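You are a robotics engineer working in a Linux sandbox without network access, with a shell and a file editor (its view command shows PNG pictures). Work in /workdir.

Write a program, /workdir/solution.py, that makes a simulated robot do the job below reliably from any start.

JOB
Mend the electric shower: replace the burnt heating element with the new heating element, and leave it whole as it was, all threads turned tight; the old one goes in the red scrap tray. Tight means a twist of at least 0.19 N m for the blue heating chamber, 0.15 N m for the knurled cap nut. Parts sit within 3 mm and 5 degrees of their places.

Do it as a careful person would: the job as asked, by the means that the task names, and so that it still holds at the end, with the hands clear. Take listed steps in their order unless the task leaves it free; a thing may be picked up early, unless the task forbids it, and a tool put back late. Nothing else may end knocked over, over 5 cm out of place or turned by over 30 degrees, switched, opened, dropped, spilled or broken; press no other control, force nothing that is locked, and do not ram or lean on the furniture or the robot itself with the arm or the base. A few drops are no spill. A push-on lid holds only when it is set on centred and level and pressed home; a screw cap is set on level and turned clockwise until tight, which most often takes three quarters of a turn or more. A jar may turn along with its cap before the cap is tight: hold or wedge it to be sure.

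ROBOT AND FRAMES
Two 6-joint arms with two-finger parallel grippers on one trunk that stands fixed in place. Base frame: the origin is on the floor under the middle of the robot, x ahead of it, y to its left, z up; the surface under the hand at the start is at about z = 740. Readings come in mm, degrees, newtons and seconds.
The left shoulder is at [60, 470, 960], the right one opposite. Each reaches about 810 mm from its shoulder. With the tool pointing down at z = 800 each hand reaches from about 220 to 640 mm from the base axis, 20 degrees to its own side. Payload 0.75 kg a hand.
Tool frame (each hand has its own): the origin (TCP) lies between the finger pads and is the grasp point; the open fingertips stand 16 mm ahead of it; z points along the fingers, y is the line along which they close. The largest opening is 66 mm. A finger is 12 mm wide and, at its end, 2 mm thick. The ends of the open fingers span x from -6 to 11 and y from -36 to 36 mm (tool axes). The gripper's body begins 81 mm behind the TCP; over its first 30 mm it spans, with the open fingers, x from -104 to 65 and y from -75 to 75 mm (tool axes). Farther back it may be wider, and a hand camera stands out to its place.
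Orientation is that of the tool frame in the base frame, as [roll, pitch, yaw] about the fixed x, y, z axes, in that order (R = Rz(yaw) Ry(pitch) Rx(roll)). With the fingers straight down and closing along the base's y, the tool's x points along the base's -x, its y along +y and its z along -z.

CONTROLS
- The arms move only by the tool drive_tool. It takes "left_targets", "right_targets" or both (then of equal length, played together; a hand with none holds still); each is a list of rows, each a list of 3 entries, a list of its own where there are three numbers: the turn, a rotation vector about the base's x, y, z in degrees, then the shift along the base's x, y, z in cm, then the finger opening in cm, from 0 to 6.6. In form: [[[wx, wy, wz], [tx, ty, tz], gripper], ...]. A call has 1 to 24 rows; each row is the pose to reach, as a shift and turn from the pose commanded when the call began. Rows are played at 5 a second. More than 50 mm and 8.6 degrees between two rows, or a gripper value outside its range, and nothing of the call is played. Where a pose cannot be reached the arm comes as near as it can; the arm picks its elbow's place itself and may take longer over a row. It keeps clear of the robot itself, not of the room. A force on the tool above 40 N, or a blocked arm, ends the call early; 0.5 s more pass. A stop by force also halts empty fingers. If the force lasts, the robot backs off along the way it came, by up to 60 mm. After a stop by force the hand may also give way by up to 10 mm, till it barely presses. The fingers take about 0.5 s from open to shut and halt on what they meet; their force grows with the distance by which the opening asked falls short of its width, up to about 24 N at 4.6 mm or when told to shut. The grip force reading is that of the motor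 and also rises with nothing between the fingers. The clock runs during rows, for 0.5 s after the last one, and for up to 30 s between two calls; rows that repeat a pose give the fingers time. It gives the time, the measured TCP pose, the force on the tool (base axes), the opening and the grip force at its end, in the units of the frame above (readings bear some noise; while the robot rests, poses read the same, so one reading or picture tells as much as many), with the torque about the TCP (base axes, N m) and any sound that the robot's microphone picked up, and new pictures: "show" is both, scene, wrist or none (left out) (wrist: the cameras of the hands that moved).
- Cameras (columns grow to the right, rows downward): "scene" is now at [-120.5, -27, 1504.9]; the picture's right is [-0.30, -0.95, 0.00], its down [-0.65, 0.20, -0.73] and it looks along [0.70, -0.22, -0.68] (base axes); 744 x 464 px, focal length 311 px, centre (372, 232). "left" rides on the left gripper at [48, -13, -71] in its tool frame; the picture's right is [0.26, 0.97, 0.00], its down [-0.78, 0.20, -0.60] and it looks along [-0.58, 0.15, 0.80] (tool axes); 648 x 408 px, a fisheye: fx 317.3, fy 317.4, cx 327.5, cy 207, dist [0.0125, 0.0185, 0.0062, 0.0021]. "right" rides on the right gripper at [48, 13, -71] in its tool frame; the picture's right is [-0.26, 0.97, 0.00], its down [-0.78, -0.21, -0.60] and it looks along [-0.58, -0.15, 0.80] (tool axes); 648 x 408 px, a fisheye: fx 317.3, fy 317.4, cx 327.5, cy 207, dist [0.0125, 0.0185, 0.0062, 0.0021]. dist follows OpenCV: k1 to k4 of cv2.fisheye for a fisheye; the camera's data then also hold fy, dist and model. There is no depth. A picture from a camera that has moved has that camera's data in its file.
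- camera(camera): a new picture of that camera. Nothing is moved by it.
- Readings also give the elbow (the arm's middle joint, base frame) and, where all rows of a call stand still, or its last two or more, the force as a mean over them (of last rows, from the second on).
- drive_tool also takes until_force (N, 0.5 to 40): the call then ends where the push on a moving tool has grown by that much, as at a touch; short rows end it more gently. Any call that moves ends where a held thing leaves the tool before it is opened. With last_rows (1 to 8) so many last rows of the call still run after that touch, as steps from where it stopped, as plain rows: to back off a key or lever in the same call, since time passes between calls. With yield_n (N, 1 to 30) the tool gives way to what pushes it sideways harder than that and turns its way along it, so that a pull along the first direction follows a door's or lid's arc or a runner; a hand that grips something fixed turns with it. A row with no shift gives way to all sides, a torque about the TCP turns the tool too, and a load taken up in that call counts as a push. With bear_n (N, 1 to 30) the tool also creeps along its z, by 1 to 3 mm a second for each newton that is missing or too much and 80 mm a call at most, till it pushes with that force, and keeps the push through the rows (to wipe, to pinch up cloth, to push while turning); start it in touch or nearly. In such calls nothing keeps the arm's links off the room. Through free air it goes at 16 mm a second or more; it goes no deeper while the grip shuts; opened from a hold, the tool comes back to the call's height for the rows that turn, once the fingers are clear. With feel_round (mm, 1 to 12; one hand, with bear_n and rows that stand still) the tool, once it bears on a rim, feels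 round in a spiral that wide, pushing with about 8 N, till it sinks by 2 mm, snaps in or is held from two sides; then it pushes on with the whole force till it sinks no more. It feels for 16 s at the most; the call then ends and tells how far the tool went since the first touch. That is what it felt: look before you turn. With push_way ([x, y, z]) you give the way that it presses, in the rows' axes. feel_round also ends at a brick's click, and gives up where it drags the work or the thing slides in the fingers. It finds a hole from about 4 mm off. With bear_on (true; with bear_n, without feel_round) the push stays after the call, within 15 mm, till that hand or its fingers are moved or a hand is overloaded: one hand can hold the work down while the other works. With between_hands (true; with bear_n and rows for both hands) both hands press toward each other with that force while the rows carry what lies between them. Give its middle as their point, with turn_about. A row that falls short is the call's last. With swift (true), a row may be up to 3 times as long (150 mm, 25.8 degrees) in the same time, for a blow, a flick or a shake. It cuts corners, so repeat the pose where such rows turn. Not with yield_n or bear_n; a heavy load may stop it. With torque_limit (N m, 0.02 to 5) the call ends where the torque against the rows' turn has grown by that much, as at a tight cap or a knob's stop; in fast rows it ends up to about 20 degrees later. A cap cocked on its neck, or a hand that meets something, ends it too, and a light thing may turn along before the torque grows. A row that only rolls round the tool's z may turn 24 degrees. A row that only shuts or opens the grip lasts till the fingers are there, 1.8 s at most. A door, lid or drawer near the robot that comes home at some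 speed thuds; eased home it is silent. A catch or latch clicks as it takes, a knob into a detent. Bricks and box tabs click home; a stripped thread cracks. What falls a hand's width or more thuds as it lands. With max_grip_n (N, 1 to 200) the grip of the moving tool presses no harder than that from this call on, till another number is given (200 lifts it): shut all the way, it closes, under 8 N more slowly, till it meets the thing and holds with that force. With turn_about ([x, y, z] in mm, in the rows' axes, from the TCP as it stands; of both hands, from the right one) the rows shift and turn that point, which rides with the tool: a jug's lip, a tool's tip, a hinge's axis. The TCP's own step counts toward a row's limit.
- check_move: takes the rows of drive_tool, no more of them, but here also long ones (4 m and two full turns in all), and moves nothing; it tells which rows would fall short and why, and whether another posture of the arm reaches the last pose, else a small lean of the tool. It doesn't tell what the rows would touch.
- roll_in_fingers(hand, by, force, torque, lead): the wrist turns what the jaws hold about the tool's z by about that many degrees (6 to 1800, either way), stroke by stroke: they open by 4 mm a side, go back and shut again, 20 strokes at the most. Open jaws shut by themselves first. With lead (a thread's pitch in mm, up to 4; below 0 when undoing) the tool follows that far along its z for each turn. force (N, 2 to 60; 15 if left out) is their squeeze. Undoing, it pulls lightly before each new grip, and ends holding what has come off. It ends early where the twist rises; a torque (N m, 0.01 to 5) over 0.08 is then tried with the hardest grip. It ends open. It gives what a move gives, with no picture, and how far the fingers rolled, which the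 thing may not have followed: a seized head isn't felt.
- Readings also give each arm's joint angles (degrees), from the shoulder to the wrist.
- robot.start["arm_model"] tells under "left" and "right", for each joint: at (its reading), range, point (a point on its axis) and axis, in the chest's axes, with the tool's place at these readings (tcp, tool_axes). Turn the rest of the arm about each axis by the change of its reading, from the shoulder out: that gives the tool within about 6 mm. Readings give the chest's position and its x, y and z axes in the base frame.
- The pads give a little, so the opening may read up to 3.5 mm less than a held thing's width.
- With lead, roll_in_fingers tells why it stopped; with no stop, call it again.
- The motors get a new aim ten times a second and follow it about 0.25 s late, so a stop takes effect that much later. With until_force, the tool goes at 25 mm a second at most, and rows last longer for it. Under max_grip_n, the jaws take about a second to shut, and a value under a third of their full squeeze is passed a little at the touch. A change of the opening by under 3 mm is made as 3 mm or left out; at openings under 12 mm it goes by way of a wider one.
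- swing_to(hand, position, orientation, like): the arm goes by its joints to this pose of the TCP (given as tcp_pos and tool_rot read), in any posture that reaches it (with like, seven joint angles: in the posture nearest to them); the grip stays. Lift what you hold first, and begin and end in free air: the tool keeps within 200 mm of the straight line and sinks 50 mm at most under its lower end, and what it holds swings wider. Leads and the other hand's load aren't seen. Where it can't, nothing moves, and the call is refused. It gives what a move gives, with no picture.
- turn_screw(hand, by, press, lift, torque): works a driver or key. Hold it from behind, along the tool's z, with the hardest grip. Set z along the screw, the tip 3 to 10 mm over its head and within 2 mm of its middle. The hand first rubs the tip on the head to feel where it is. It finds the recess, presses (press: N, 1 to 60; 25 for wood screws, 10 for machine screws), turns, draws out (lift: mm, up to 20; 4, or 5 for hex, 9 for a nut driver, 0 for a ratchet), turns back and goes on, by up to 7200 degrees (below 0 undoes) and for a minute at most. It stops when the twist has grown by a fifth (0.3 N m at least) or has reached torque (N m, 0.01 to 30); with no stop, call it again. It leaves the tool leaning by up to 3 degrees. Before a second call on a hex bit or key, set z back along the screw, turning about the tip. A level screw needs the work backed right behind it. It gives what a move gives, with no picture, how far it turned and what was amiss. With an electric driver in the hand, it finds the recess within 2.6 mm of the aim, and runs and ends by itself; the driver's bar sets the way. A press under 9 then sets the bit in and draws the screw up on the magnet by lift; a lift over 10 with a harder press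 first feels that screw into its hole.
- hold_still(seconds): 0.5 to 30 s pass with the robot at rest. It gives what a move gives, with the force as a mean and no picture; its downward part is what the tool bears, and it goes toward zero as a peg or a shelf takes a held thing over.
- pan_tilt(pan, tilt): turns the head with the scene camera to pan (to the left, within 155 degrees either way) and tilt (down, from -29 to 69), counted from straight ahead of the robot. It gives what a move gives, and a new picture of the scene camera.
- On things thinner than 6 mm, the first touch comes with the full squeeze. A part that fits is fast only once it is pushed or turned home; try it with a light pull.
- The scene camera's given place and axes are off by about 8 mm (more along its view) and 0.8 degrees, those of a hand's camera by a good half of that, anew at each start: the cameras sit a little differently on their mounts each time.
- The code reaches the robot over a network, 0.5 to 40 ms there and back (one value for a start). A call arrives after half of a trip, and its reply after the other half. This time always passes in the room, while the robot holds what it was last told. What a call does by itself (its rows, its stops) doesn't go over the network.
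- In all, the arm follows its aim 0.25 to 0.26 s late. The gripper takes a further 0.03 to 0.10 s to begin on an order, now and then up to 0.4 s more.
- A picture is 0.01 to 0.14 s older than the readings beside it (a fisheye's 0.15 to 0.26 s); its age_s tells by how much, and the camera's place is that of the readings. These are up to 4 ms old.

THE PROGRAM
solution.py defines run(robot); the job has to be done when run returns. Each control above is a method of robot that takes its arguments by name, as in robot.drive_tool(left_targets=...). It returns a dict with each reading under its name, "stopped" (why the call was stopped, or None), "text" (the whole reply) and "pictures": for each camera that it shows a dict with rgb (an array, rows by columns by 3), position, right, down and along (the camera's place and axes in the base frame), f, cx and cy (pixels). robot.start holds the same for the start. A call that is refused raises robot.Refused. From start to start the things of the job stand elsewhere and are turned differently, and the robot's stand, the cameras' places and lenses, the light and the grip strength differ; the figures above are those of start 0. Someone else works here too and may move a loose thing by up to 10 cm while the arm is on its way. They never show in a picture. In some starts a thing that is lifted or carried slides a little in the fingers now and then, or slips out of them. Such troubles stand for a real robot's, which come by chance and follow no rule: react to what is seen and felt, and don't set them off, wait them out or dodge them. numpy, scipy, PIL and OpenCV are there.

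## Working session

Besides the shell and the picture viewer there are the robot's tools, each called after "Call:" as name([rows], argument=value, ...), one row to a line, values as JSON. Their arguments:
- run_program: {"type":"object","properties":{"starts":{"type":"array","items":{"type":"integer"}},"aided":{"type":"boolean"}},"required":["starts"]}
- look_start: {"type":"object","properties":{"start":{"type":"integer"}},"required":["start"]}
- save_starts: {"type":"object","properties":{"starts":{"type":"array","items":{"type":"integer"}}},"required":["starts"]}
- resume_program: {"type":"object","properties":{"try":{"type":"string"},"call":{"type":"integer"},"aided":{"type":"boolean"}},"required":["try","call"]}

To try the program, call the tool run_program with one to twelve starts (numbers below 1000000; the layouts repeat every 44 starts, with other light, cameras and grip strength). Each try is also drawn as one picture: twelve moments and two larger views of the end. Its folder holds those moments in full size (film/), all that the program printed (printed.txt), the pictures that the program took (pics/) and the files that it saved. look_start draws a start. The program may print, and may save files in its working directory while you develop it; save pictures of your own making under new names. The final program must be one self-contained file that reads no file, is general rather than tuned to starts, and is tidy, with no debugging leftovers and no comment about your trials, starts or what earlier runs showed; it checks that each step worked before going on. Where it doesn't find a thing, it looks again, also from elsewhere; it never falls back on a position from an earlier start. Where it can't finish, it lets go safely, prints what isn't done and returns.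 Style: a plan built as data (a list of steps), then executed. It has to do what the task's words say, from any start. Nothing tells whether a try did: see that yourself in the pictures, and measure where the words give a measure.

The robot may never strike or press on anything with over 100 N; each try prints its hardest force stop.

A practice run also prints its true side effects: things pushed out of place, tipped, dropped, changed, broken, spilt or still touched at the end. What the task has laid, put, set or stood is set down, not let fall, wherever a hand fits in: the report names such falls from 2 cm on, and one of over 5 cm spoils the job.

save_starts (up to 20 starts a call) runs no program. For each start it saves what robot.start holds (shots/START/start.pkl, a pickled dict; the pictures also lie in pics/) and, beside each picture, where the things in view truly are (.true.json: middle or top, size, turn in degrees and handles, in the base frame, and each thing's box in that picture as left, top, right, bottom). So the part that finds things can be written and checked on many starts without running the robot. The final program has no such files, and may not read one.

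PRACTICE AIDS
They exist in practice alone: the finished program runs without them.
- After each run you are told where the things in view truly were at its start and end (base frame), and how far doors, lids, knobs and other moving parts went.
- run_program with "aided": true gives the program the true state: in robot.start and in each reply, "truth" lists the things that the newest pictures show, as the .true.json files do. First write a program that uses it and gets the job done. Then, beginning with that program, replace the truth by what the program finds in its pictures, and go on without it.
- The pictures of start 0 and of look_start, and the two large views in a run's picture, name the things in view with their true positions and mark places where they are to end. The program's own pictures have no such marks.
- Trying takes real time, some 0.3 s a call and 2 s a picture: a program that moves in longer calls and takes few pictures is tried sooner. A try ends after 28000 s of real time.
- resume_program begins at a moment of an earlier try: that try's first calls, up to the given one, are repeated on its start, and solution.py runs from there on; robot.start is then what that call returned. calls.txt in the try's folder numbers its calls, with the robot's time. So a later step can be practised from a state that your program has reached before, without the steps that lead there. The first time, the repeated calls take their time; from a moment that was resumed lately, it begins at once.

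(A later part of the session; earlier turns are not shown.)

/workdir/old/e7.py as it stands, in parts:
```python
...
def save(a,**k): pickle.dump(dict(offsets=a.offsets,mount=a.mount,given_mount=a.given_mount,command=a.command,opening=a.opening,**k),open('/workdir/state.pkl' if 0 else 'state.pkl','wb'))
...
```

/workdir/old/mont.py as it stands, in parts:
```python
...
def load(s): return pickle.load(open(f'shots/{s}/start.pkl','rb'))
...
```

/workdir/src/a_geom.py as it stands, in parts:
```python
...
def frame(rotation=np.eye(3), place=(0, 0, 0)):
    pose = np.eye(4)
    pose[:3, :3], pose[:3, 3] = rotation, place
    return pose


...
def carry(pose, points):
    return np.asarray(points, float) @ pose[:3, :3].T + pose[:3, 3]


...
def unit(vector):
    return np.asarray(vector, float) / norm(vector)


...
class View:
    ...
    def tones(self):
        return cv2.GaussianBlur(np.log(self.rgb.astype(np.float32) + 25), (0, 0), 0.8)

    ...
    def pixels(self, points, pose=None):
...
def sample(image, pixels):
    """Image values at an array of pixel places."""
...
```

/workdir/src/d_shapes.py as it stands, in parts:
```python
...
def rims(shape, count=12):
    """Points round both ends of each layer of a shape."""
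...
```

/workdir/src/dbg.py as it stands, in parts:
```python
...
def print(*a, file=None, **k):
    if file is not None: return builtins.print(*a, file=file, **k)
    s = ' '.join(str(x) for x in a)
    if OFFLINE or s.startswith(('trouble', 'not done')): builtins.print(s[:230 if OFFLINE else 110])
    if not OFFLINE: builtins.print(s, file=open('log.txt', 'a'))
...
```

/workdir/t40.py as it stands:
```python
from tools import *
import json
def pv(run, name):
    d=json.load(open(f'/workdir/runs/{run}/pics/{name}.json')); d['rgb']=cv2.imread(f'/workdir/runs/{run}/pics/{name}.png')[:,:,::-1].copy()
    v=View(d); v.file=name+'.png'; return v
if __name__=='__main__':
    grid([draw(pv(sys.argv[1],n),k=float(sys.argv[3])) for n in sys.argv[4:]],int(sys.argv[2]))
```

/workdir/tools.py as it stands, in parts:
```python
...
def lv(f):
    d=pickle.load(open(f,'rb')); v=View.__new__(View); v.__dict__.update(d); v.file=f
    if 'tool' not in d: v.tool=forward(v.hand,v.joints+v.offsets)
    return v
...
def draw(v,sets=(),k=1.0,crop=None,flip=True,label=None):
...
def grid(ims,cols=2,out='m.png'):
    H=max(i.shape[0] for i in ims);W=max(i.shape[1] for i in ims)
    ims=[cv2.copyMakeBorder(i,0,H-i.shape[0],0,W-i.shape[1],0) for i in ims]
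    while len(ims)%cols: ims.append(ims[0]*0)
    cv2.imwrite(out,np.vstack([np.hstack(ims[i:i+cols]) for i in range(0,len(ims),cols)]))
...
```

View /workdir/m.png

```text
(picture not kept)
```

```bash
cd /workdir && cat src/d_shapes.py src/dbg.py tools.py; cat t42.py; cat h10129.py
```

```text
# ---------------------------------------------------------------- shapes and their outlines

# A shape is a stack of layers over its foot: (radius or half length, half width or 0 if round, from, to).
BASE = ((75.0, 75.0, 0.0, 14.0), (53.0, 0, 14.0, 34.0), (59.5, 0, 40.0, 80.0))
HOLLOW = ((50.0, 0, 36.0, 200.0), (52.5, 0, 64.0, 200.0))
SOCKET = ((21.0, 0, 40.0, 57.0),)
ELEMENT = ((14.1, 8.1, 0.0, 11.0), (7.0, 0, 11.0, 35.0), (8.9, 0, 35.0, 46.0))
CHAMBER = ((27.6, 0, 0.0, 53.0), (4.8, 0, 53.0, 80.3))
PLATE = ((60.0, 0, 0.0, 18.0), (47.0, 0, 18.0, 25.0), (21.8, 0, 25.0, 37.0))
NUT = ((18.0, 0, 0.0, 19.0),)
NUT_RIM = ((16.1, 0, 17.0, 17.0),)
NUT_BAND = ((4.8, 0, 0.0, 0.0), (17.6, 0, 0.0, 15.5))
TRAY = ((60.0, 42.5, 0.0, 24.0),)
TRAY_RIM = ((59.5, 42.0, 24.0, 24.0),)
TRAY_HOLLOW = ((56.0, 38.5, -50.0, 200.0),)
TRAY_FLOOR = 4.0


def distance_to(shape, points):
    """Lower bound of the distance from points (in its frame) to a shape; below 0 inside."""
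    x, y, z = np.moveaxis(points, -1, 0)
    round_ = np.hypot(x, y)
    return np.min([np.maximum(np.maximum(np.abs(x) - a, np.abs(y) - b) if b else round_ - a,
                              np.maximum(low - z, z - high)) for a, b, low, high in shape], axis=0)


def rims(shape, count=12):
    """Points round both ends of each layer of a shape."""
    angles = (np.arange(count) + 0.5) * 2 * np.pi / count
    circle = np.c_[np.cos(angles), np.sin(angles)]
    square = np.clip(1.5 * circle, -1, 1)
    return np.array([np.c_[square * [a, b] if b else circle * a, np.full(count, height)]
                     for a, b, low, high in shape for height in (low, high)]).reshape(-1, 3)


def within_fingers(points, width):
    x, y, back = points[..., 0], np.abs(points[..., 1]) - width / 2, FINGER_END + 1 - points[..., 2]
    low, high, thick = finger_section(back)
    return (back > 0) & (y > 0.5) & (y < thick + 1) & (x > low - 1) & (x < high + 2)


def outline(shape, view, pose, spacing=1.3):
    """Points and directions (in the part's frame) of the edges that a view shows of a part."""
    eye = carry(inv(pose), view.pose[:3, 3])
    points, ways = [], []

    def add_line(start, end):
        count = max(2, int(norm(np.subtract(end, start)) / spacing))
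        points.append(np.linspace(start, end, count + 2)[1:-1])
        ways.append(np.tile(unit(np.subtract(end, start)), (count, 1)))

    for a, b, low, high in shape:
        if b:
            corners = [(a, b), (-a, b), (-a, -b), (a, -b)]
            for corner, following in zip(corners, corners[1:] + corners[:1]):
                for height in {low, high}:
                    add_line((*corner, height), (*following, height))
        else:
            angles = np.linspace(0, 2 * np.pi, int(min(6.5 * a / spacing, 90)), endpoint=False)
            for height in {low, high}:
                points.append(np.c_[a * np.cos(angles), a * np.sin(angles), np.full(len(angles), height)])
                ways.append(np.c_[-np.sin(angles), np.cos(angles), 0 * angles])
            spread = np.degrees(np.arccos(min(1.0, a / max(norm(eye[:2]), 1e-6))))
            corners = [a * level(heading(eye) + side * spread)[:2] for side in (-1, 1) if spread]
        for corner in corners if high > low else ():
            add_line((*corner, low), (*corner, high))
    points, ways = np.concatenate(points), np.concatenate(ways)
    sight = (eye - points) / norm(eye - points, axis=1, keepdims=True)
    along = points[:, None] + sight[:, None] * np.geomspace(0.5, 140, 40)[:, None]
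    hidden = (distance_to(shape, along) < -0.08).any(1)
    if view.tool is not None:
        lengths = np.linspace(20, 112, 36)[:, None]
        along = eye - sight[:, None] * np.minimum(lengths, norm(eye - points, axis=1)[:, None, None])
        hidden |= within_fingers(carry(inv(view.tool) @ pose, along), view.width).any(1)
    shown = ~hidden & view.shows(view.pixels(carry(pose, points)), 6)
    return points[shown], ways[shown]


def drawn(view, pose, points, ways):
    """Pixels of edge points, and the direction across the edge at each."""
    pixels = view.pixels(carry(pose, points))
    along = view.pixels(carry(pose, points + 0.3 * ways)) - pixels
    return pixels, along[:, ::-1] * [1, -1] / (norm(along, axis=1, keepdims=True) + 1e-9)


def search_outline(view, shape, guesses, reach, step=1.5):
    """Slide each guessed pose over its level to where its outline lies best on edges; the best come first."""
    blur = max(0.3, 0.6 * step * view.focal[0] / norm(guesses[0][:3, 3] - view.pose[:3, 3]))
    smooth = cv2.GaussianBlur(view.tones, (0, 0), blur)
    by_row, by_column = (2.5 * np.hypot(blur, 0.8) * change for change in np.gradient(smooth, axis=(0, 1)))
    steps = np.arange(-reach, reach + 0.01, step)
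    shifts = np.array([(x, y, 0) for x in steps for y in steps if np.hypot(x, y) <= reach + step / 2])
    results = []
    for pose in guesses:
        points, ways = outline(shape, view, pose, 2 * step)
        if len(points) < 10:
            continue
        across = drawn(view, pose, points, ways)[1].astype(np.float32)[:, :, None]
        pixels = view.pixels(carry(pose, points) + shifts[:, None])
        right, down = sample(by_column, pixels), sample(by_row, pixels)
        crossing = norm(right * across[:, 0] + down * across[:, 1], axis=-1)
        running = norm(down * across[:, 0] - right * across[:, 1], axis=-1)
        score = (np.sqrt(np.clip(crossing - running, 0, 0.6)) * view.shows(pixels)).mean(1)
        results.append((score.max(), shifted(pose, shifts[score.argmax()])))
    return [pose for _, pose in sorted(results, key=lambda result: -result[0])]


def edges_near(view, pixels, across, reach):
    """The likeliest edge within reach of each pixel, seen across the expected one, and how clear it is."""
    steps = np.arange(-reach, reach + 0.01, 0.25)
    places = pixels[:, None] + across[:, None] * steps[:, None]
    change = sample(view.tones, places + 0.6 * across[:, None]) - sample(view.tones, places - 0.6 * across[:, None])
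    strength = norm(change, axis=-1)
    peaks = strength * (strength == ndimage.maximum_filter1d(strength, 5, axis=1))
    peaks[:, [0, -1]] = 0
    best = np.arange(len(pixels)), (np.sqrt(peaks) * np.exp(-(steps / reach) ** 2)).argmax(1)
    return places[best], np.minimum(peaks[best] / 0.12, 1)


def fit_outline(views, shape, pose, play, reaches=(7, 4, 2.5, 2)):
    """Move a part's pose, by about `play` along and about each base axis, onto the edges of some pictures.

    Gives the share of the outline that lies on an edge, and the pose."""
    middle, six = carry(pose, [0, 0, shape[-1][3] * 0.7]), np.zeros(6)
    play = np.maximum(play, 1e-3)

    def moved(values):
        return frame(turn(values[3:]) @ pose[:3, :3], middle + values[:3] + turn(values[3:]) @ (pose[:3, 3] - middle))

    def misses(values):
        now = moved(values)
        return np.concatenate([((view.pixels(carry(now, points)) - found) * across).sum(1)
                               for view, points, across, found, _ in matches])

    def misfit(scaled):
        miss = misses(scaled * play)
        return np.r_[weight * miss / np.sqrt(1 + (miss / (0.3 * reach)) ** 2), 2 * scaled]

    for reach in reaches:
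        matches = []
        for view in views:
            points, ways = outline(shape, view, moved(six))
            if len(points) < 20:
                return 0.0, pose
            pixels, across = drawn(view, moved(six), points, ways)
            matches.append((view, points, across, *edges_near(view, pixels, across, reach)))
        weight = np.concatenate([match[-1] for match in matches])
        six = least_squares(misfit, six / play, max_nfev=15).x * play
    return float(np.mean((np.abs(misses(six)) < 1.0) & (weight > 0.3))), moved(six)


import pickle, time, os
SPENT = {}
import builtins
def print(*a, file=None, **k):
    if file is not None: return builtins.print(*a, file=file, **k)
    s = ' '.join(str(x) for x in a)
    if OFFLINE or s.startswith(('trouble', 'not done')): builtins.print(s[:230 if OFFLINE else 110])
    if not OFFLINE: builtins.print(s, file=open('log.txt', 'a'))
OFFLINE = False
np.set_printoptions(precision=2, suppress=True, linewidth=220)
KEPT = [0]
TAG = ['']
RESUME = None
def keep(view, arm=None):
    KEPT[0] += 1
    d = dict(view.__dict__); d.pop('arm', None)
    if arm is not None:
        d.update(hand=arm.hand, offsets=arm.offsets, mount=arm.mount, given_mount=arm.given_mount, truth=arm.reply.get('truth'), t=arm.reply['t'], hold=None if arm.load is None else arm.load.hold)
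    print(f'   [v{KEPT[0]:03d}]')
    pickle.dump(d, open(f'v{KEPT[0]:03d}_{TAG[0]}.pkl', 'wb'))
def desc(T): return '-' if T is None else f"p{T[:3,3]} z{T[:3,2]} yaw{heading(T[:,0]):.1f}"
def st(a, tag=''):
    r = a.reply; P = a.pose
    print(f"{tag} t={r['t']} {a.hand} p{P[:3,3]} tilt{P[:2,2]*57.3} F{a.force} T{a.torque} w{a.width}", (r['stopped'] or '')[:60])
    tru(r)
def extra(r):
    skip = ('t:', 'left_', 'right_', 'chest', 'head pan', 'left joints', 'right joints', 'stops so far')
    return ' | '.join(l for l in r['text'].split('\n') if not l.startswith(skip))
LAST = {}
def tru(r):
    for t in r.get('truth') or []:
        if any(n in t['name'] for n in ('nut', 'plate', 'chamber', 'element', 'tray')):
            s = f"{t.get('centre')} yaw {t.get('yaw')} tilt {t.get('tilt')}"
            if LAST.get(t['name']) != s: LAST[t['name']] = s; print('      T', t['name'], s)
def trace(a, n, options):
    r = a.reply; P = a.pose; e = extra(r)
    with open('trace.txt', 'a') as f:
        print(f"#{a.robot.n} t={r['t']} {a.hand[0]} n{n} {options or ''} p{P[:3,3]} z{P[:3,2]} j{np.round(a.joints,1)} lag{a.joints-a.command} F{a.force} T{a.torque} w{a.width} {e}", file=f)
    if e and 'as much as was asked' not in e and 'amount asked' not in e or 'ound' in e.replace('round',''): print('   NOTE', r['t'], e[:250])
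class Proxy:
    """Counts calls so that a try can be resumed."""
    def __init__(s, robot):
        s.robot, s.n, s.start, s.Refused = robot, 0, robot.start, robot.Refused
        if not all(h in (s.start.get('pictures') or {}) for h in ('left', 'right')):
            s.start = dict(s.start, pictures=pickle.load(open('/workdir/shots/0/start.pkl', 'rb'))['pictures'])
    def __getattr__(s, name):
        f = getattr(s.robot, name)
        def g(**k):
            t0 = time.time(); r = f(**k); s.n += 1; s.t = r.get('t')
            e = SPENT.setdefault(name, [0, 0.0]); e[0] += 1; e[1] += round(time.time() - t0, 2)
            return r
        return g
def dump_state(job):
    plain = lambda o, skip: {k: v for k, v in o.__dict__.items() if k not in skip}
    return dict(arms={a.hand: plain(a, ('robot', 'load', 'reply')) for a in job.arms},
                things={t.name: {k: v for k, v in t.__dict__.items() if k in ('pose', 'fitted', 'hold', 'last_seen', 'yaw')} for t in job.bench.things},
                bench=plain(job.bench, ('things', 'tones', 'view', 'first_view')), shift=job.scene_shift,
                views=[v and plain(v, ('tones',)) for v in (job.bench.first_view, job.bench.view)])
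def put_state(job, d):
    for a in job.arms: a.__dict__.update(d['arms'][a.hand])
    for t in job.bench.things: t.__dict__.update(d['things'][t.name])
    job.bench.__dict__.update(d['bench']); job.scene_shift = d['shift']
    def mk(x):
        if x is None: return None
        v = View.__new__(View); v.__dict__.update(x); return v
    job.bench.first_view, job.bench.view = map(mk, d['views'])
def checkpoint(job, robot, number, title):
    TAG[0] = f's{number:02d}'
    pickle.dump(dict(dump_state(job), n=robot.n, kept=KEPT[0], number=number), open(f'state_{number:02d}.pkl', 'wb'))
    print(f'=== {number} {title}: call {robot.n} t={robot.__dict__.get("t")} cpu={time.process_time():.0f}')
    return number >= STOP
STOP = 99
def resume(job, robot):
    if RESUME is None: return 0
    d = pickle.load(open(RESUME, 'rb')); put_state(job, d); robot.n = d['n']; KEPT[0] = d['kept']
    return d['number']

def unexpected(e, robot):
    if not isinstance(e, Trouble):
        import traceback
        print('trouble UNEXPECTED', repr(e)); print(traceback.format_exc())
import sys,glob,os,importlib.util
src=''.join(open(f).read() for f in sorted(glob.glob('/workdir/src/[a-z]_*.py')))+open('/workdir/src/dbg.py').read()
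exec(src); OFFLINE=True
def lv(f):
    d=pickle.load(open(f,'rb')); v=View.__new__(View); v.__dict__.update(d); v.file=f
    if 'tool' not in d: v.tool=forward(v.hand,v.joints+v.offsets)
    return v
def lvs(pat): return [lv(f) for f in sorted(glob.glob(pat))]
def circ(r,z,n=120):
    a=np.arange(n)*2*np.pi/n; return np.c_[r*np.cos(a),r*np.sin(a),np.full(n,float(z))]
def rzmap(items,rs,zs,n=120):
    """items: (view, pose of the axis frame)"""
    M=np.zeros((len(zs),len(rs)));W=M.copy()
    a=np.arange(n)*2*np.pi/n
    for v,P in items:
        g=cv2.GaussianBlur(np.log(v.rgb.astype(np.float32)+20),(0,0),0.7)
        X=np.stack([rs[None,:,None]*np.cos(a)+0*zs[:,None,None],rs[None,:,None]*np.sin(a)+0*zs[:,None,None],zs[:,None,None]+0*rs[None,:,None]+0*a],-1)
        uv=v.pixels(carry(P,X)); t=np.roll(uv,-1,2)-np.roll(uv,1,2); nn=np.stack([t[...,1],-t[...,0]],-1); nn/=norm(nn,axis=-1,keepdims=True)+1e-9
        d=sample(g,uv+nn*0.7)-sample(g,uv-nn*0.7); d=ndimage.uniform_filter1d(d,7,axis=2,mode='wrap')
        ok=v.shows(uv); M+=(np.minimum(np.abs(d).max(-1),0.06)*ok).sum(2); W+=ok.sum(2)
    return M/np.maximum(W,1)
def showrz(M,rs,zs,out='m.png',k=3):
    im=cv2.applyColorMap(np.uint8(255*np.clip((M-np.percentile(M,20))/(M.max()-np.percentile(M,20)),0,1))[::-1],cv2.COLORMAP_TURBO); im=cv2.resize(im,None,fx=k,fy=k,interpolation=0)
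    for r in np.arange(np.ceil(rs[0]/5)*5,rs[-1],5): x=int((r-rs[0])/(rs[1]-rs[0])*k); cv2.putText(im,str(int(r)),(x-6,12),0,0.4,(255,255,255)); cv2.line(im,(x,14),(x,20),(255,255,255))
    for z in np.arange(np.ceil(zs[0]/5)*5,zs[-1],5): y=int((zs[-1]-z)/(zs[1]-zs[0])*k); cv2.putText(im,str(int(z)),(8,y+4),0,0.4,(255,255,255)); cv2.line(im,(0,y),(6,y),(255,255,255))
    cv2.imwrite(out,im)
    mx=(M==ndimage.maximum_filter(M,9)); pk=sorted([(M[i,j],rs[j],zs[i]) for i,j in zip(*np.nonzero(mx))],reverse=True)[:16]
    print(' '.join(f'(r{r:.1f} z{z:.1f} {m:.3f})' for m,r,z in pk))
def draw(v,sets=(),k=1.0,crop=None,flip=True,label=None):
    im=v.rgb[:,:,::-1].copy(); o=np.zeros(2)
    if crop is not None:
        c,h=crop; x0=int(np.clip(c[0]-h,0,im.shape[1]-2*h)); y0=int(np.clip(c[1]-h,0,im.shape[0]-2*h)); im=im[y0:y0+2*h,x0:x0+2*h]; o=np.array([x0,y0])
    im=cv2.resize(im,None,fx=k,fy=k,interpolation=cv2.INTER_CUBIC if k>=1 else cv2.INTER_AREA)
    for i,X in enumerate(sets):
        X=np.asarray(X); uv=v.pixels(X) if X.shape[-1]==3 else X
        for p in (uv.reshape(-1,2)-o+0.5)*k-0.5:
            if np.abs(p).max()<1e4: cv2.circle(im,(int(round(p[0]*16)),int(round(p[1]*16))),14,[(0,255,0),(0,0,255),(255,0,255),(255,255,0),(0,255,255)][i%5],-1,cv2.LINE_AA,4)
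    if flip and v.dist is not None: im=im[::-1,::-1].copy()
    cv2.putText(im,label or os.path.basename(getattr(v,'file','    '))[:-4],(4,14),0,0.5,(0,255,255),1)
    return im
def grid(ims,cols=2,out='m.png'):
    H=max(i.shape[0] for i in ims);W=max(i.shape[1] for i in ims)
    ims=[cv2.copyMakeBorder(i,0,H-i.shape[0],0,W-i.shape[1],0) for i in ims]
    while len(ims)%cols: ims.append(ims[0]*0)
    cv2.imwrite(out,np.vstack([np.hstack(ims[i:i+cols]) for i in range(0,len(ims),cols)]))
if __name__=='__main__':
    grid([draw(lv(f),k=float(sys.argv[2])) for f in sys.argv[3:]],int(sys.argv[1]))
def start(s): return pickle.load(open(f'/workdir/shots/{s}/start.pkl','rb'))
def truth(s):
    import json
    T={}
    for c in ('scene','left','right'):
        for t in json.load(open(f'/workdir/shots/{s}/pics/000_{c}.true.json'))['things']: T[t['name']]=t
    return T
def planpic(v,z=740,x=(150,800),y=(-450,600),res=1.5):
    X=np.stack(np.meshgrid(np.arange(x[1],x[0],-res),np.arange(y[1],y[0],-res),[z],indexing='ij'),-1)[:,:,0]
    uv=v.pixels(X); im=sample(v.rgb,uv)*v.shows(uv)[...,None]; im=im[:,:,::-1].astype(np.uint8).copy()
    for gx in range(200,x[1],100): cv2.putText(im,str(gx),(0,int((x[1]-gx)/res)),0,0.4,(0,255,255))
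    for gy in range(-400,y[1],100):
        cv2.putText(im,str(gy),(int((y[1]-gy)/res),10),0,0.4,(0,255,255))
        for gx in range(200,x[1],100): cv2.circle(im,(int((y[1]-gy)/res),int((x[1]-gx)/res)),1,(0,255,255),-1)
    return im

def fitdraw(v,shape,pose,k=2.5,h=70,label=None):
    p,w=outline(shape,v,pose); return draw(v,[carry(pose,p)],k=k,crop=(v.pixels(carry(pose,[0,0,shape[-1][3]/2])),h),label=label)

class NoRobot:
    def __init__(s, st): s.start = st
def loadjob(f, s=0):
    job = Job(NoRobot(start(s))); put_state(job, pickle.load(open(f, 'rb'))); return job

def rejob(f):
    job=loadjob(f); h=job.bench.heights; job.bench.read(job.bench.view); return job
from t40 import *
def hv(job, run, name):
    arm = job.left if name.endswith('left') else job.right
    v = pv(run, name); j = inverse(arm.hand, v.given @ inv(arm.given_mount))
    v.arm, v.joints, v.tool, v.width = arm, j, arm.pose_at(j), 66.0
    v.pose = v.tool @ arm.mount
    return v
def rebuild(run):
    """Calibrated job from the pictures of a try."""
    job=Job(NoRobot(start(int(run.split('start')[1]))))
    names=[os.path.basename(f)[:-4] for f in sorted(glob.glob(f'runs/{run}/pics/*.png'))][3:]
    scenes=[i for i,n in enumerate(names) if 'scene' in n]
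    v0=pv(run,names[0]); job.place_shower(find_shower(v0)); job.tray.pose=find_tray(v0); job.bench.read(v0)
    for arm,group in ((job.left,names[1:scenes[1]]),(job.right,[n for n in names[scenes[1]+1:scenes[2]] if 'right' in n])):
        plate,sightings=job.plate,[]; holes=plate.pose@plate.holes
        for n in group:
            view=hv(job,run,n); pose=plate.sight([view],[holes@inv(plate.holes)],24 if sightings else 36,None).pose
            if pose is not None: sightings.append((view,inv(view.pose)@pose@plate.holes))
            if pose is not None and len(sightings)==1: holes=frame(rot_z(heading(pose[:,0])),np.r_[(pose@plate.holes)[:2,3],holes[2,3]])
        if len(sightings)<4: continue
        pose=calibrate(arm,sightings,holes)@inv(plate.holes)
        if arm is job.left:
            plate.yaw,shift=heading(pose[:,0]),(pose[:3,3]-job.base.pose[:3,3])*[1,1,0]
            job.scene_shift+=shift; job.place_shower(shifted(job.base.pose,shift))
            v=pv(run,names[scenes[1]]); v.pose=shifted(v.given,job.scene_shift); job.tray.pose=find_tray(v); job.bench.read(v)
        else: arm.stand=plate.pose@inv(pose)
    return job
if __name__=='__main__':
    job=rebuild(sys.argv[1]); pickle.dump(dump_state(job),open(f'runs/{sys.argv[1]}/rebuilt.pkl','wb')); print(desc(job.base.pose))
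def resume(job, robot):
    put_state(job, pickle.load(open('/workdir/runs/035_start10129/rebuilt.pkl', 'rb')))
    for a in job.arms: a.take(robot.start); a.command = a.at_ease; a.opening = min(a.width, 66.0)
    job.burnt.fitted = False; job.burnt.pose = frame(rot_z(-91), (363, -198, 744.))
    job.new.pose = job.seat_of(job.new); job.new.fitted = True
    job.nut.lose(frame(place=(400, 200, 800.)))
    return 12
```

```bash
cd /workdir && cat > t46.py <<'E'
from tools import *
import re
rows=[]
for d in sorted(glob.glob('runs/0[2-4][0-9]_*')):
    if not os.path.exists(d+'/log.txt'): continue
    last=None
    for l in open(d+'/log.txt'):
        m=re.match(r'\s+\[v(\d+)\]',l)
        if m: last=m.group(1); continue
        m=re.match(r'\s+sight (new|burnt) element \[\(([\d.]+),.*\] p\[(.*?)\] z\[(.*?)\]',l)
        if m and last and float(m.group(2))>0.56:
            fs=glob.glob(f'{d}/v{last}_*.pkl')
            if not fs: continue
            v=lv(fs[0])
            if v.dist is None: continue
            p=np.array(m.group(3).split(),float); z=unit(np.array(m.group(4).split(),float))
            x=unit(np.cross(z,[0.3,0.5,0.7])); P=frame(np.c_[x,np.cross(z,x),z],p)
            knob=sample(v.tones,v.pixels(carry(P,rims([(4,0,38,44)])))).mean(-1)
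            coil=sample(v.tones,v.pixels(carry(P,rims([(3,0,16,28)])))).mean(-1)
            g=v.tones.mean(2)
            rows.append((m.group(1)=='new',np.median(knob),np.percentile(knob,75),np.median(coil),np.median(g),np.percentile(g,95),float(m.group(2)),fs[0],P))
pickle.dump(rows,open('tones.pkl','wb'))
A=np.array([r[:7] for r in rows],float)
for new in (1,0):
    B=A[A[:,0]==new]; print('new' if new else 'burnt',len(B))
    for name,val in (('knob',B[:,1]),('knob75',B[:,2]),('coil',B[:,3]),('knob-p95',B[:,1]-B[:,5]),('p95',B[:,5])):
        print('  ',name,np.percentile(val,[0,0.5,1,2,5,50,95,98,99,99.5,100]))
E
timeout 500 python3 t46.py
```

```text
new 996
   knob [4.15 4.29 4.33 4.4  4.69 5.32 5.53 5.58 5.6  5.61 5.63]
   knob75 [4.2  4.31 4.37 4.43 4.74 5.38 5.56 5.59 5.61 5.62 5.63]
   coil [3.84 3.92 3.98 4.37 4.63 5.17 5.48 5.52 5.56 5.59 5.63]
   knob-p95 [-1.27 -1.11 -1.06 -0.92 -0.72 -0.04  0.17  0.19  0.24  0.27  0.38]
   p95 [5.   5.07 5.1  5.12 5.17 5.38 5.54 5.57 5.59 5.6  5.63]
burnt 447
   knob [3.83 3.89 3.91 3.97 4.19 4.78 5.05 5.1  5.12 5.13 5.45]
   knob75 [3.94 3.99 4.06 4.15 4.46 4.84 5.08 5.13 5.14 5.16 5.45]
   coil [3.77 3.79 3.81 3.84 3.9  4.32 4.85 4.96 5.01 5.06 5.45]
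   knob-p95 [-1.57 -1.52 -1.46 -1.43 -1.18 -0.64 -0.45 -0.4  -0.35 -0.3  -0.03]
   p95 [4.96 5.09 5.18 5.2  5.26 5.45 5.56 5.59 5.61 5.63 5.63]
```

```bash
cd /workdir && cat > t47.py <<'E'
from tools import *
rows=pickle.load(open('tones.pkl','rb'))
out=[]
for r in rows:
    v=lv(r[7]); P=r[8]
    pts=carry(P,rims([(4,0,38,44),(3,0,16,22),(3,0,26,31),(4,0,3,8)]))
    t=sample(v.tones,v.pixels(pts)).mean(-1); g=v.tones.mean(2)
    out.append((r[0],v.hold is not None,np.median(t),np.percentile(t,70),t.mean(),np.percentile(g,95),np.percentile(g,80),r[1],r[6]))
A=np.array(out,float); np.save('tones.npy',A)
for held in (0,1):
  for new in (1,0):
    B=A[(A[:,0]==new)&(A[:,1]==held)]; print('held' if held else 'free','new' if new else 'burnt',len(B))
    for name,val in (('med',B[:,2]),('p70',B[:,3]),('mean',B[:,4]),('knob',B[:,7]),('med-p95',B[:,2]-B[:,5]),('p70-p95',B[:,3]-B[:,5]),('mean-p95',B[:,4]-B[:,5]),('knob-p95',B[:,7]-B[:,5])):
        print('  ',name.ljust(9),np.percentile(val,[0,0.5,1,2,5,50,95,98,99,99.5,100]))
ims=[]
val=A[:,3]-A[:,5]
for new,sgn in ((1,1),(0,-1)):
    idx=[i for i in np.argsort(sgn*val) if A[i,0]==new and not A[i,1]][:12]
    for i in idx:
        v=lv(rows[i][7]); P=rows[i][8]
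        ims.append(draw(v,[carry(P,[[0,0,41],[0,0,5]])],k=1.5,crop=(v.pixels(carry(P,[0,0,23])),70),label=f"{'new' if new else 'burnt'} {val[i]:.2f} q{A[i,8]} {rows[i][7][5:18]}"))
grid(ims,6)
E
timeout 500 python3 t47.py
```

```text
free new 627
   med       [3.95 4.11 4.42 4.54 4.82 5.24 5.46 5.5  5.52 5.54 5.59]
   p70       [4.06 4.63 4.71 5.07 5.17 5.39 5.54 5.57 5.59 5.6  5.63]
   mean      [4.05 4.25 4.47 4.74 4.89 5.2  5.41 5.44 5.46 5.47 5.54]
   knob      [4.21 4.32 4.36 4.44 4.68 5.34 5.53 5.57 5.58 5.6  5.63]
   med-p95   [-1.42 -1.27 -0.91 -0.86 -0.55 -0.14  0.05  0.1   0.12  0.21  0.26]
   p70-p95   [-1.28 -0.79 -0.67 -0.29 -0.16  0.01  0.16  0.21  0.24  0.26  0.35]
   mean-p95  [-1.3  -1.17 -0.91 -0.62 -0.46 -0.17  0.    0.04  0.06  0.11  0.2 ]
   knob-p95  [-1.11 -1.05 -0.99 -0.91 -0.73 -0.04  0.14  0.18  0.25  0.27  0.38]
free burnt 361
   med       [3.79 3.88 3.9  3.96 4.03 4.47 4.93 5.   5.06 5.07 5.45]
   p70       [3.95 4.05 4.09 4.11 4.14 4.71 5.03 5.1  5.11 5.12 5.46]
   mean      [3.93 4.02 4.06 4.1  4.12 4.48 4.82 4.89 4.92 4.96 5.34]
   knob      [4.13 4.18 4.25 4.33 4.53 4.81 5.06 5.11 5.12 5.14 5.45]
   med-p95   [-1.51 -1.49 -1.47 -1.42 -1.38 -0.98 -0.56 -0.53 -0.49 -0.4  -0.04]
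   p70-p95   [-1.4  -1.35 -1.34 -1.32 -1.29 -0.74 -0.49 -0.45 -0.36 -0.29 -0.03]
   mean-p95  [-1.38 -1.34 -1.34 -1.32 -1.29 -0.97 -0.68 -0.61 -0.58 -0.49 -0.14]
   knob-p95  [-1.31 -1.19 -1.1  -1.09 -0.85 -0.63 -0.45 -0.41 -0.34 -0.28 -0.03]
held new 369
   med       [3.94 3.99 4.   4.16 4.62 5.12 5.51 5.59 5.6  5.6  5.63]
   p70       [4.11 4.14 4.15 4.31 4.86 5.27 5.52 5.59 5.6  5.61 5.63]
   mean      [3.97 4.04 4.06 4.18 4.67 5.07 5.43 5.47 5.5  5.55 5.6 ]
   knob      [4.15 4.23 4.3  4.36 4.69 5.24 5.54 5.6  5.61 5.61 5.63]
   med-p95   [-1.46 -1.45 -1.44 -1.21 -0.64 -0.26  0.15  0.16  0.17  0.17  0.2 ]
   p70-p95   [-1.34 -1.31 -1.29 -1.06 -0.5  -0.05  0.16  0.18  0.19  0.2   0.28]
   mean-p95  [-1.41 -1.4  -1.39 -1.19 -0.63 -0.3   0.04  0.08  0.11  0.12  0.17]
   knob-p95  [-1.27 -1.19 -1.13 -1.05 -0.65 -0.07  0.18  0.2   0.21  0.21  0.37]
held burnt 86
   med       [3.82 3.82 3.83 3.86 3.89 4.15 4.79 4.84 4.85 4.88 4.91]
   p70       [3.87 3.88 3.89 3.94 3.98 4.3  4.86 4.9  4.92 4.96 5.01]
   mean      [3.89 3.9  3.9  3.9  3.96 4.18 4.68 4.77 4.77 4.79 4.81]
   knob      [3.83 3.85 3.87 3.88 3.9  4.49 4.88 4.93 4.99 5.01 5.03]
   med-p95   [-1.54 -1.53 -1.52 -1.5  -1.49 -1.22 -0.54 -0.5  -0.47 -0.45 -0.44]
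   p70-p95   [-1.49 -1.47 -1.45 -1.43 -1.39 -1.03 -0.45 -0.41 -0.39 -0.39 -0.39]
   mean-p95  [-1.47 -1.47 -1.47 -1.45 -1.42 -1.16 -0.65 -0.59 -0.55 -0.52 -0.48]
   knob-p95  [-1.57 -1.56 -1.54 -1.53 -1.47 -0.88 -0.44 -0.4  -0.39 -0.38 -0.37]
```

View /workdir/m.png

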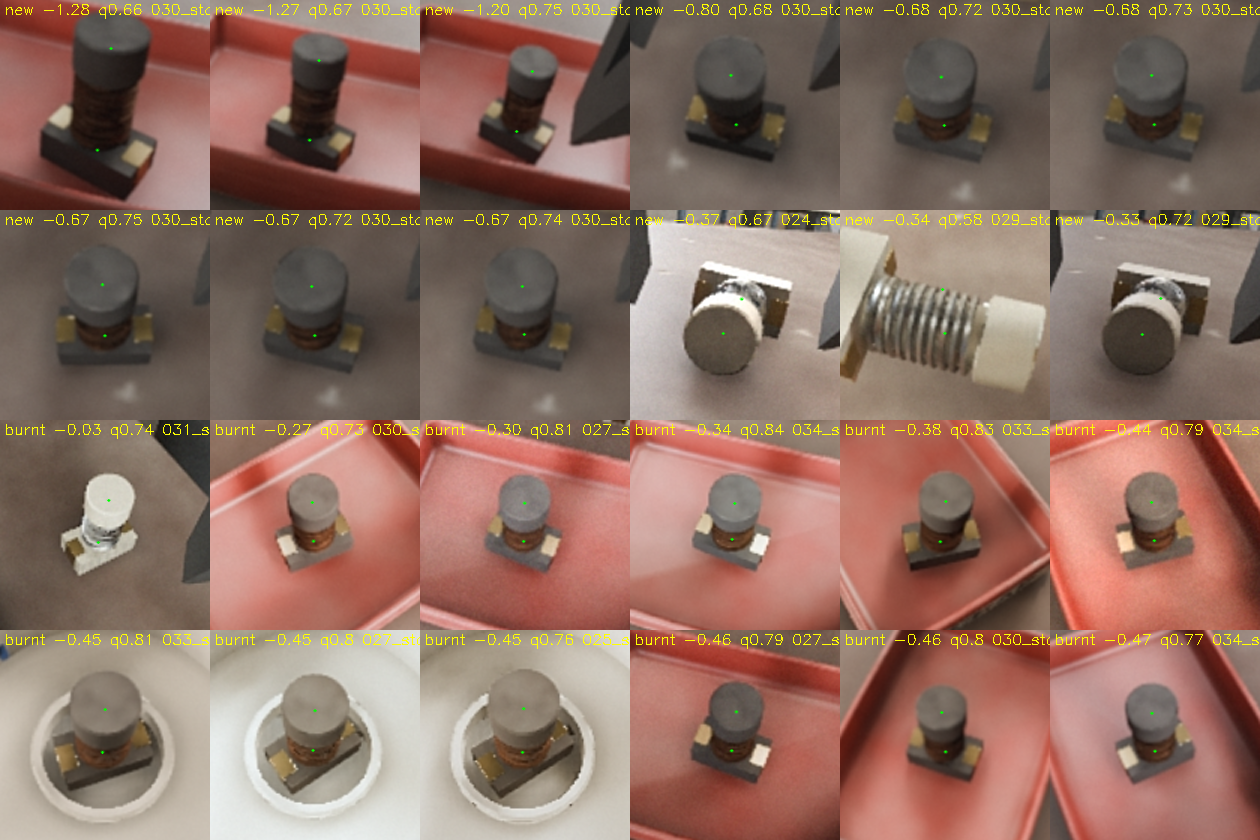

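```bash
cd /workdir && cat > t48.py <<'E'
from tools import *
rows=pickle.load(open('tones.pkl','rb')); A=np.load('tones.npy')
val=A[:,3]-A[:,5]
from collections import Counter
print(Counter((r[7].split('/')[1],r[0]) for r,x in zip(rows,val) if (r[0] and x<-0.6) or (not r[0] and x>-0.2)))
S=[]
for r in rows:
    v=lv(r[7]); P=r[8]
    pts=carry(P,rims([(7,0,37,44),(5,0,15,21),(5,0,26,32),(11,6,2,9)]))
    t=sample(v.tones,v.pixels(pts)); ref=np.percentile(v.tones[::4,::4].reshape(-1,3),95,axis=0)
    S.append((t,ref))
pickle.dump(S,open('S.pkl','wb'))
E
python3 t48.py; cat > t49.py <<'E'
import pickle,numpy as np
np.set_printoptions(precision=2,suppress=True,linewidth=200)
rows=pickle.load(open('tones.pkl','rb')); A=np.load('tones.npy'); S=pickle.load(open('S.pkl','rb'))
val=A[:,3]-A[:,5]; new=A[:,0]>0
new=np.where(new&(val<-0.6)&np.array(['030_' in r[7] for r in rows]),False,new); new=np.where(~new&(val>-0.1),True,new)
T=np.array([s[0] for s in S]); R=np.array([s[1] for s in S])
def rep(name,x):
    for held in (0,1):
        m=A[:,1]==held
        print(name.ljust(16),'held' if held else 'free','new',np.percentile(x[m&new],[0,.5,1,2,5,50]),'burnt',np.percentile(x[m&~new],[50,95,98,99,99.5,100]))
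for w in (0,0.5,1):
  for q in (50,65,80):
    rep(f'blue{q} w{w}',np.percentile(T[...,2],q,axis=1)-w*R[:,2])
  rep(f'bluemean w{w}',T[...,2].mean(1)-w*R[:,2])
E
python3 t49.py
```

```text
Counter({('030_start65', True): 23, ('021_start0', True): 1, ('031_start62', False): 1})
blue50 w0        free new [4.12 4.29 4.4  4.54 4.73 5.17] burnt [4.48 4.89 4.95 4.98 5.   5.01]
blue50 w0        held new [4.3  4.48 4.53 4.58 4.65 5.03] burnt [3.97 4.73 4.79 4.8  4.81 4.81]
blue65 w0        free new [4.76 4.84 4.86 4.93 5.01 5.3 ] burnt [4.61 4.95 5.   5.03 5.05 5.07]
blue65 w0        held new [4.52 4.67 4.74 4.78 4.84 5.18] burnt [4.15 4.79 4.85 4.88 4.9  4.92]
blue80 w0        free new [5.05 5.1  5.12 5.17 5.22 5.38] burnt [4.68 5.   5.03 5.05 5.08 5.11]
blue80 w0        held new [4.63 4.77 4.84 4.89 4.97 5.26] burnt [4.34 4.84 4.92 4.94 4.96 4.98]
bluemean w0      free new [4.5  4.58 4.64 4.7  4.8  5.07] burnt [4.43 4.76 4.81 4.83 4.85 4.89]
bluemean w0      held new [4.44 4.53 4.58 4.59 4.64 4.94] burnt [4.04 4.62 4.64 4.69 4.7  4.72]
blue50 w0.5      free new [1.51 1.71 1.73 1.81 2.08 2.51] burnt [1.78 2.14 2.19 2.2  2.22 2.26]
blue50 w0.5      held new [1.71 1.88 1.95 1.96 2.03 2.35] burnt [1.32 2.07 2.12 2.13 2.15 2.17]
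blue65 w0.5      free new [2.11 2.17 2.21 2.27 2.38 2.64] burnt [1.91 2.19 2.23 2.26 2.29 2.33]
blue65 w0.5      held new [1.88 2.01 2.07 2.14 2.18 2.53] burnt [1.49 2.13 2.15 2.25 2.25 2.25]
blue80 w0.5      free new [2.39 2.45 2.52 2.55 2.6  2.72] burnt [1.96 2.23 2.25 2.29 2.32 2.36]
blue80 w0.5      held new [1.97 2.08 2.18 2.22 2.25 2.63] burnt [1.69 2.19 2.21 2.31 2.31 2.32]
bluemean w0.5    free new [1.89 1.92 1.97 2.05 2.15 2.42] burnt [1.73 2.   2.05 2.08 2.09 2.12]
bluemean w0.5    held new [1.77 1.88 1.92 1.98 2.02 2.27] burnt [1.4  1.95 1.97 1.97 2.01 2.06]
blue50 w1        free new [-1.1  -1.   -0.97 -0.86 -0.59 -0.16] burnt [-0.93 -0.61 -0.57 -0.54 -0.5  -0.36]
blue50 w1        held new [-0.91 -0.76 -0.71 -0.69 -0.64 -0.27] burnt [-1.31 -0.59 -0.49 -0.45 -0.43 -0.41]
blue65 w1        free new [-0.57 -0.52 -0.49 -0.38 -0.27 -0.04] burnt [-0.81 -0.55 -0.52 -0.47 -0.38 -0.28]
blue65 w1        held new [-0.78 -0.66 -0.62 -0.57 -0.54 -0.1 ] burnt [-1.13 -0.5  -0.42 -0.41 -0.38 -0.34]
blue80 w1        free new [-0.32 -0.23 -0.16 -0.15 -0.1   0.05] burnt [-0.75 -0.51 -0.47 -0.42 -0.34 -0.25]
blue80 w1        held new [-0.7  -0.6  -0.52 -0.5  -0.47 -0.01] burnt [-0.96 -0.43 -0.35 -0.35 -0.31 -0.28]
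bluemean w1      free new [-0.77 -0.74 -0.72 -0.62 -0.52 -0.24] burnt [-0.98 -0.74 -0.69 -0.61 -0.6  -0.49]
bluemean w1      held new [-0.89 -0.79 -0.75 -0.72 -0.68 -0.37] burnt [-1.23 -0.7  -0.66 -0.6  -0.55 -0.51]
```

```bash
cd /workdir && ls runs/042_start20011/pics | grep png | sort -n | tr '\n' ' '; grep -n "start65" -r old/*.txt 2>/dev/null | head -2; grep -E "trouble|not done" runs/030_start65/log.txt | head
```

```text
000_left.png 000_right.png 000_scene.png 004_scene.png 008_left.png 011_left.png 015_left.png 019_left.png 023_left.png 026_left.png 030_left.png 032_scene.png 039_right.png 046_right.png 053_right.png 056_right.png 064_right.png 071_right.png 074_right.png 078_scene.png 081_left.png 085_left.png 096_left.png 106_left.png 119_left.png 172_left.png 181_left.png 193_left.png 228_left.png 238_left.png 241_left.png 244_left.png 254_left.png 257_left.png 269_scene.png 270_scene.png 274_left.png 277_left.png 281_left.png 285_left.png 289_left.png 301_left.png 313_left.png 318_left.png 323_left.png 332_left.png 343_scene.png 347_left.png 352_left.png 365_left.png 373_left.png 383_left.png 388_left.png 400_left.png 405_scene.png 409_left.png 412_left.png 426_scene.png 430_left.png 433_left.png 443_left.png 453_left.png 464_left.png 472_left.png 485_left.png 507_left.png 511_left.png 519_left.png 555_left.png 558_left.png 572_scene.png 576_left.png 579_left.png 586_left.png 605_left.png 611_left.png 617_scene.png 620_left.png 624_left.png 631_left.png 682_left.png trouble INJECT new element [ 1.  0. 68.]
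trouble (plug in the new element): the new element slipped from the fingers
trouble (plug in the new element): the left arm was stopped in row 4 (left hand): the force on the tool changed by as much as was asked; the commanded pose now lies on the row's line, as far along as the tool got
trouble INJECT new element [-19. 132.  -1.]
trouble (plug in the new element): the left arm was stopped in row 2 (left hand): the force on the tool changed by as much as was asked; the commanded pose now lies on the row's line, as far along as the tool got
trouble (plug in the new element): the left arm was stopped in row 3 (left hand): the force on the tool changed by as much as was asked; the commanded pose now lies on the row's line, as far along as the tool got
trouble (plug in the new element): the left arm was stopped in row 1 (left hand): the force on the tool changed by as much as was asked; the commanded pose now lies on the row's line, as far along as the tool got
trouble (plug in the new element): the left arm was stopped in row 4 (left hand): the force on the tool changed by as much as was asked; the commanded pose now lies on the row's line, as far along as the tool got
trouble (plug in the new element): the left arm was stopped in row 3 (left hand): the force on the tool changed by as much as was asked; the commanded pose now lies on the row's line, as far along as the tool got
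trouble (plug in the new element): the left arm was stopped in row 3 (left hand): the force on the tool changed by as much as was asked; the commanded pose now lies on the row's line, as far along as the tool got
```

```bash
cd /workdir && python3 t40.py 042_start20011 4 0.65 301_left 313_left 318_left 323_left 332_left 343_scene 347_left 352_left 365_left 373_left 383_left 388_left 400_left 409_left 412_left 430_left 433_left 443_left 453_left 464_left
```

```text
(no output)
```

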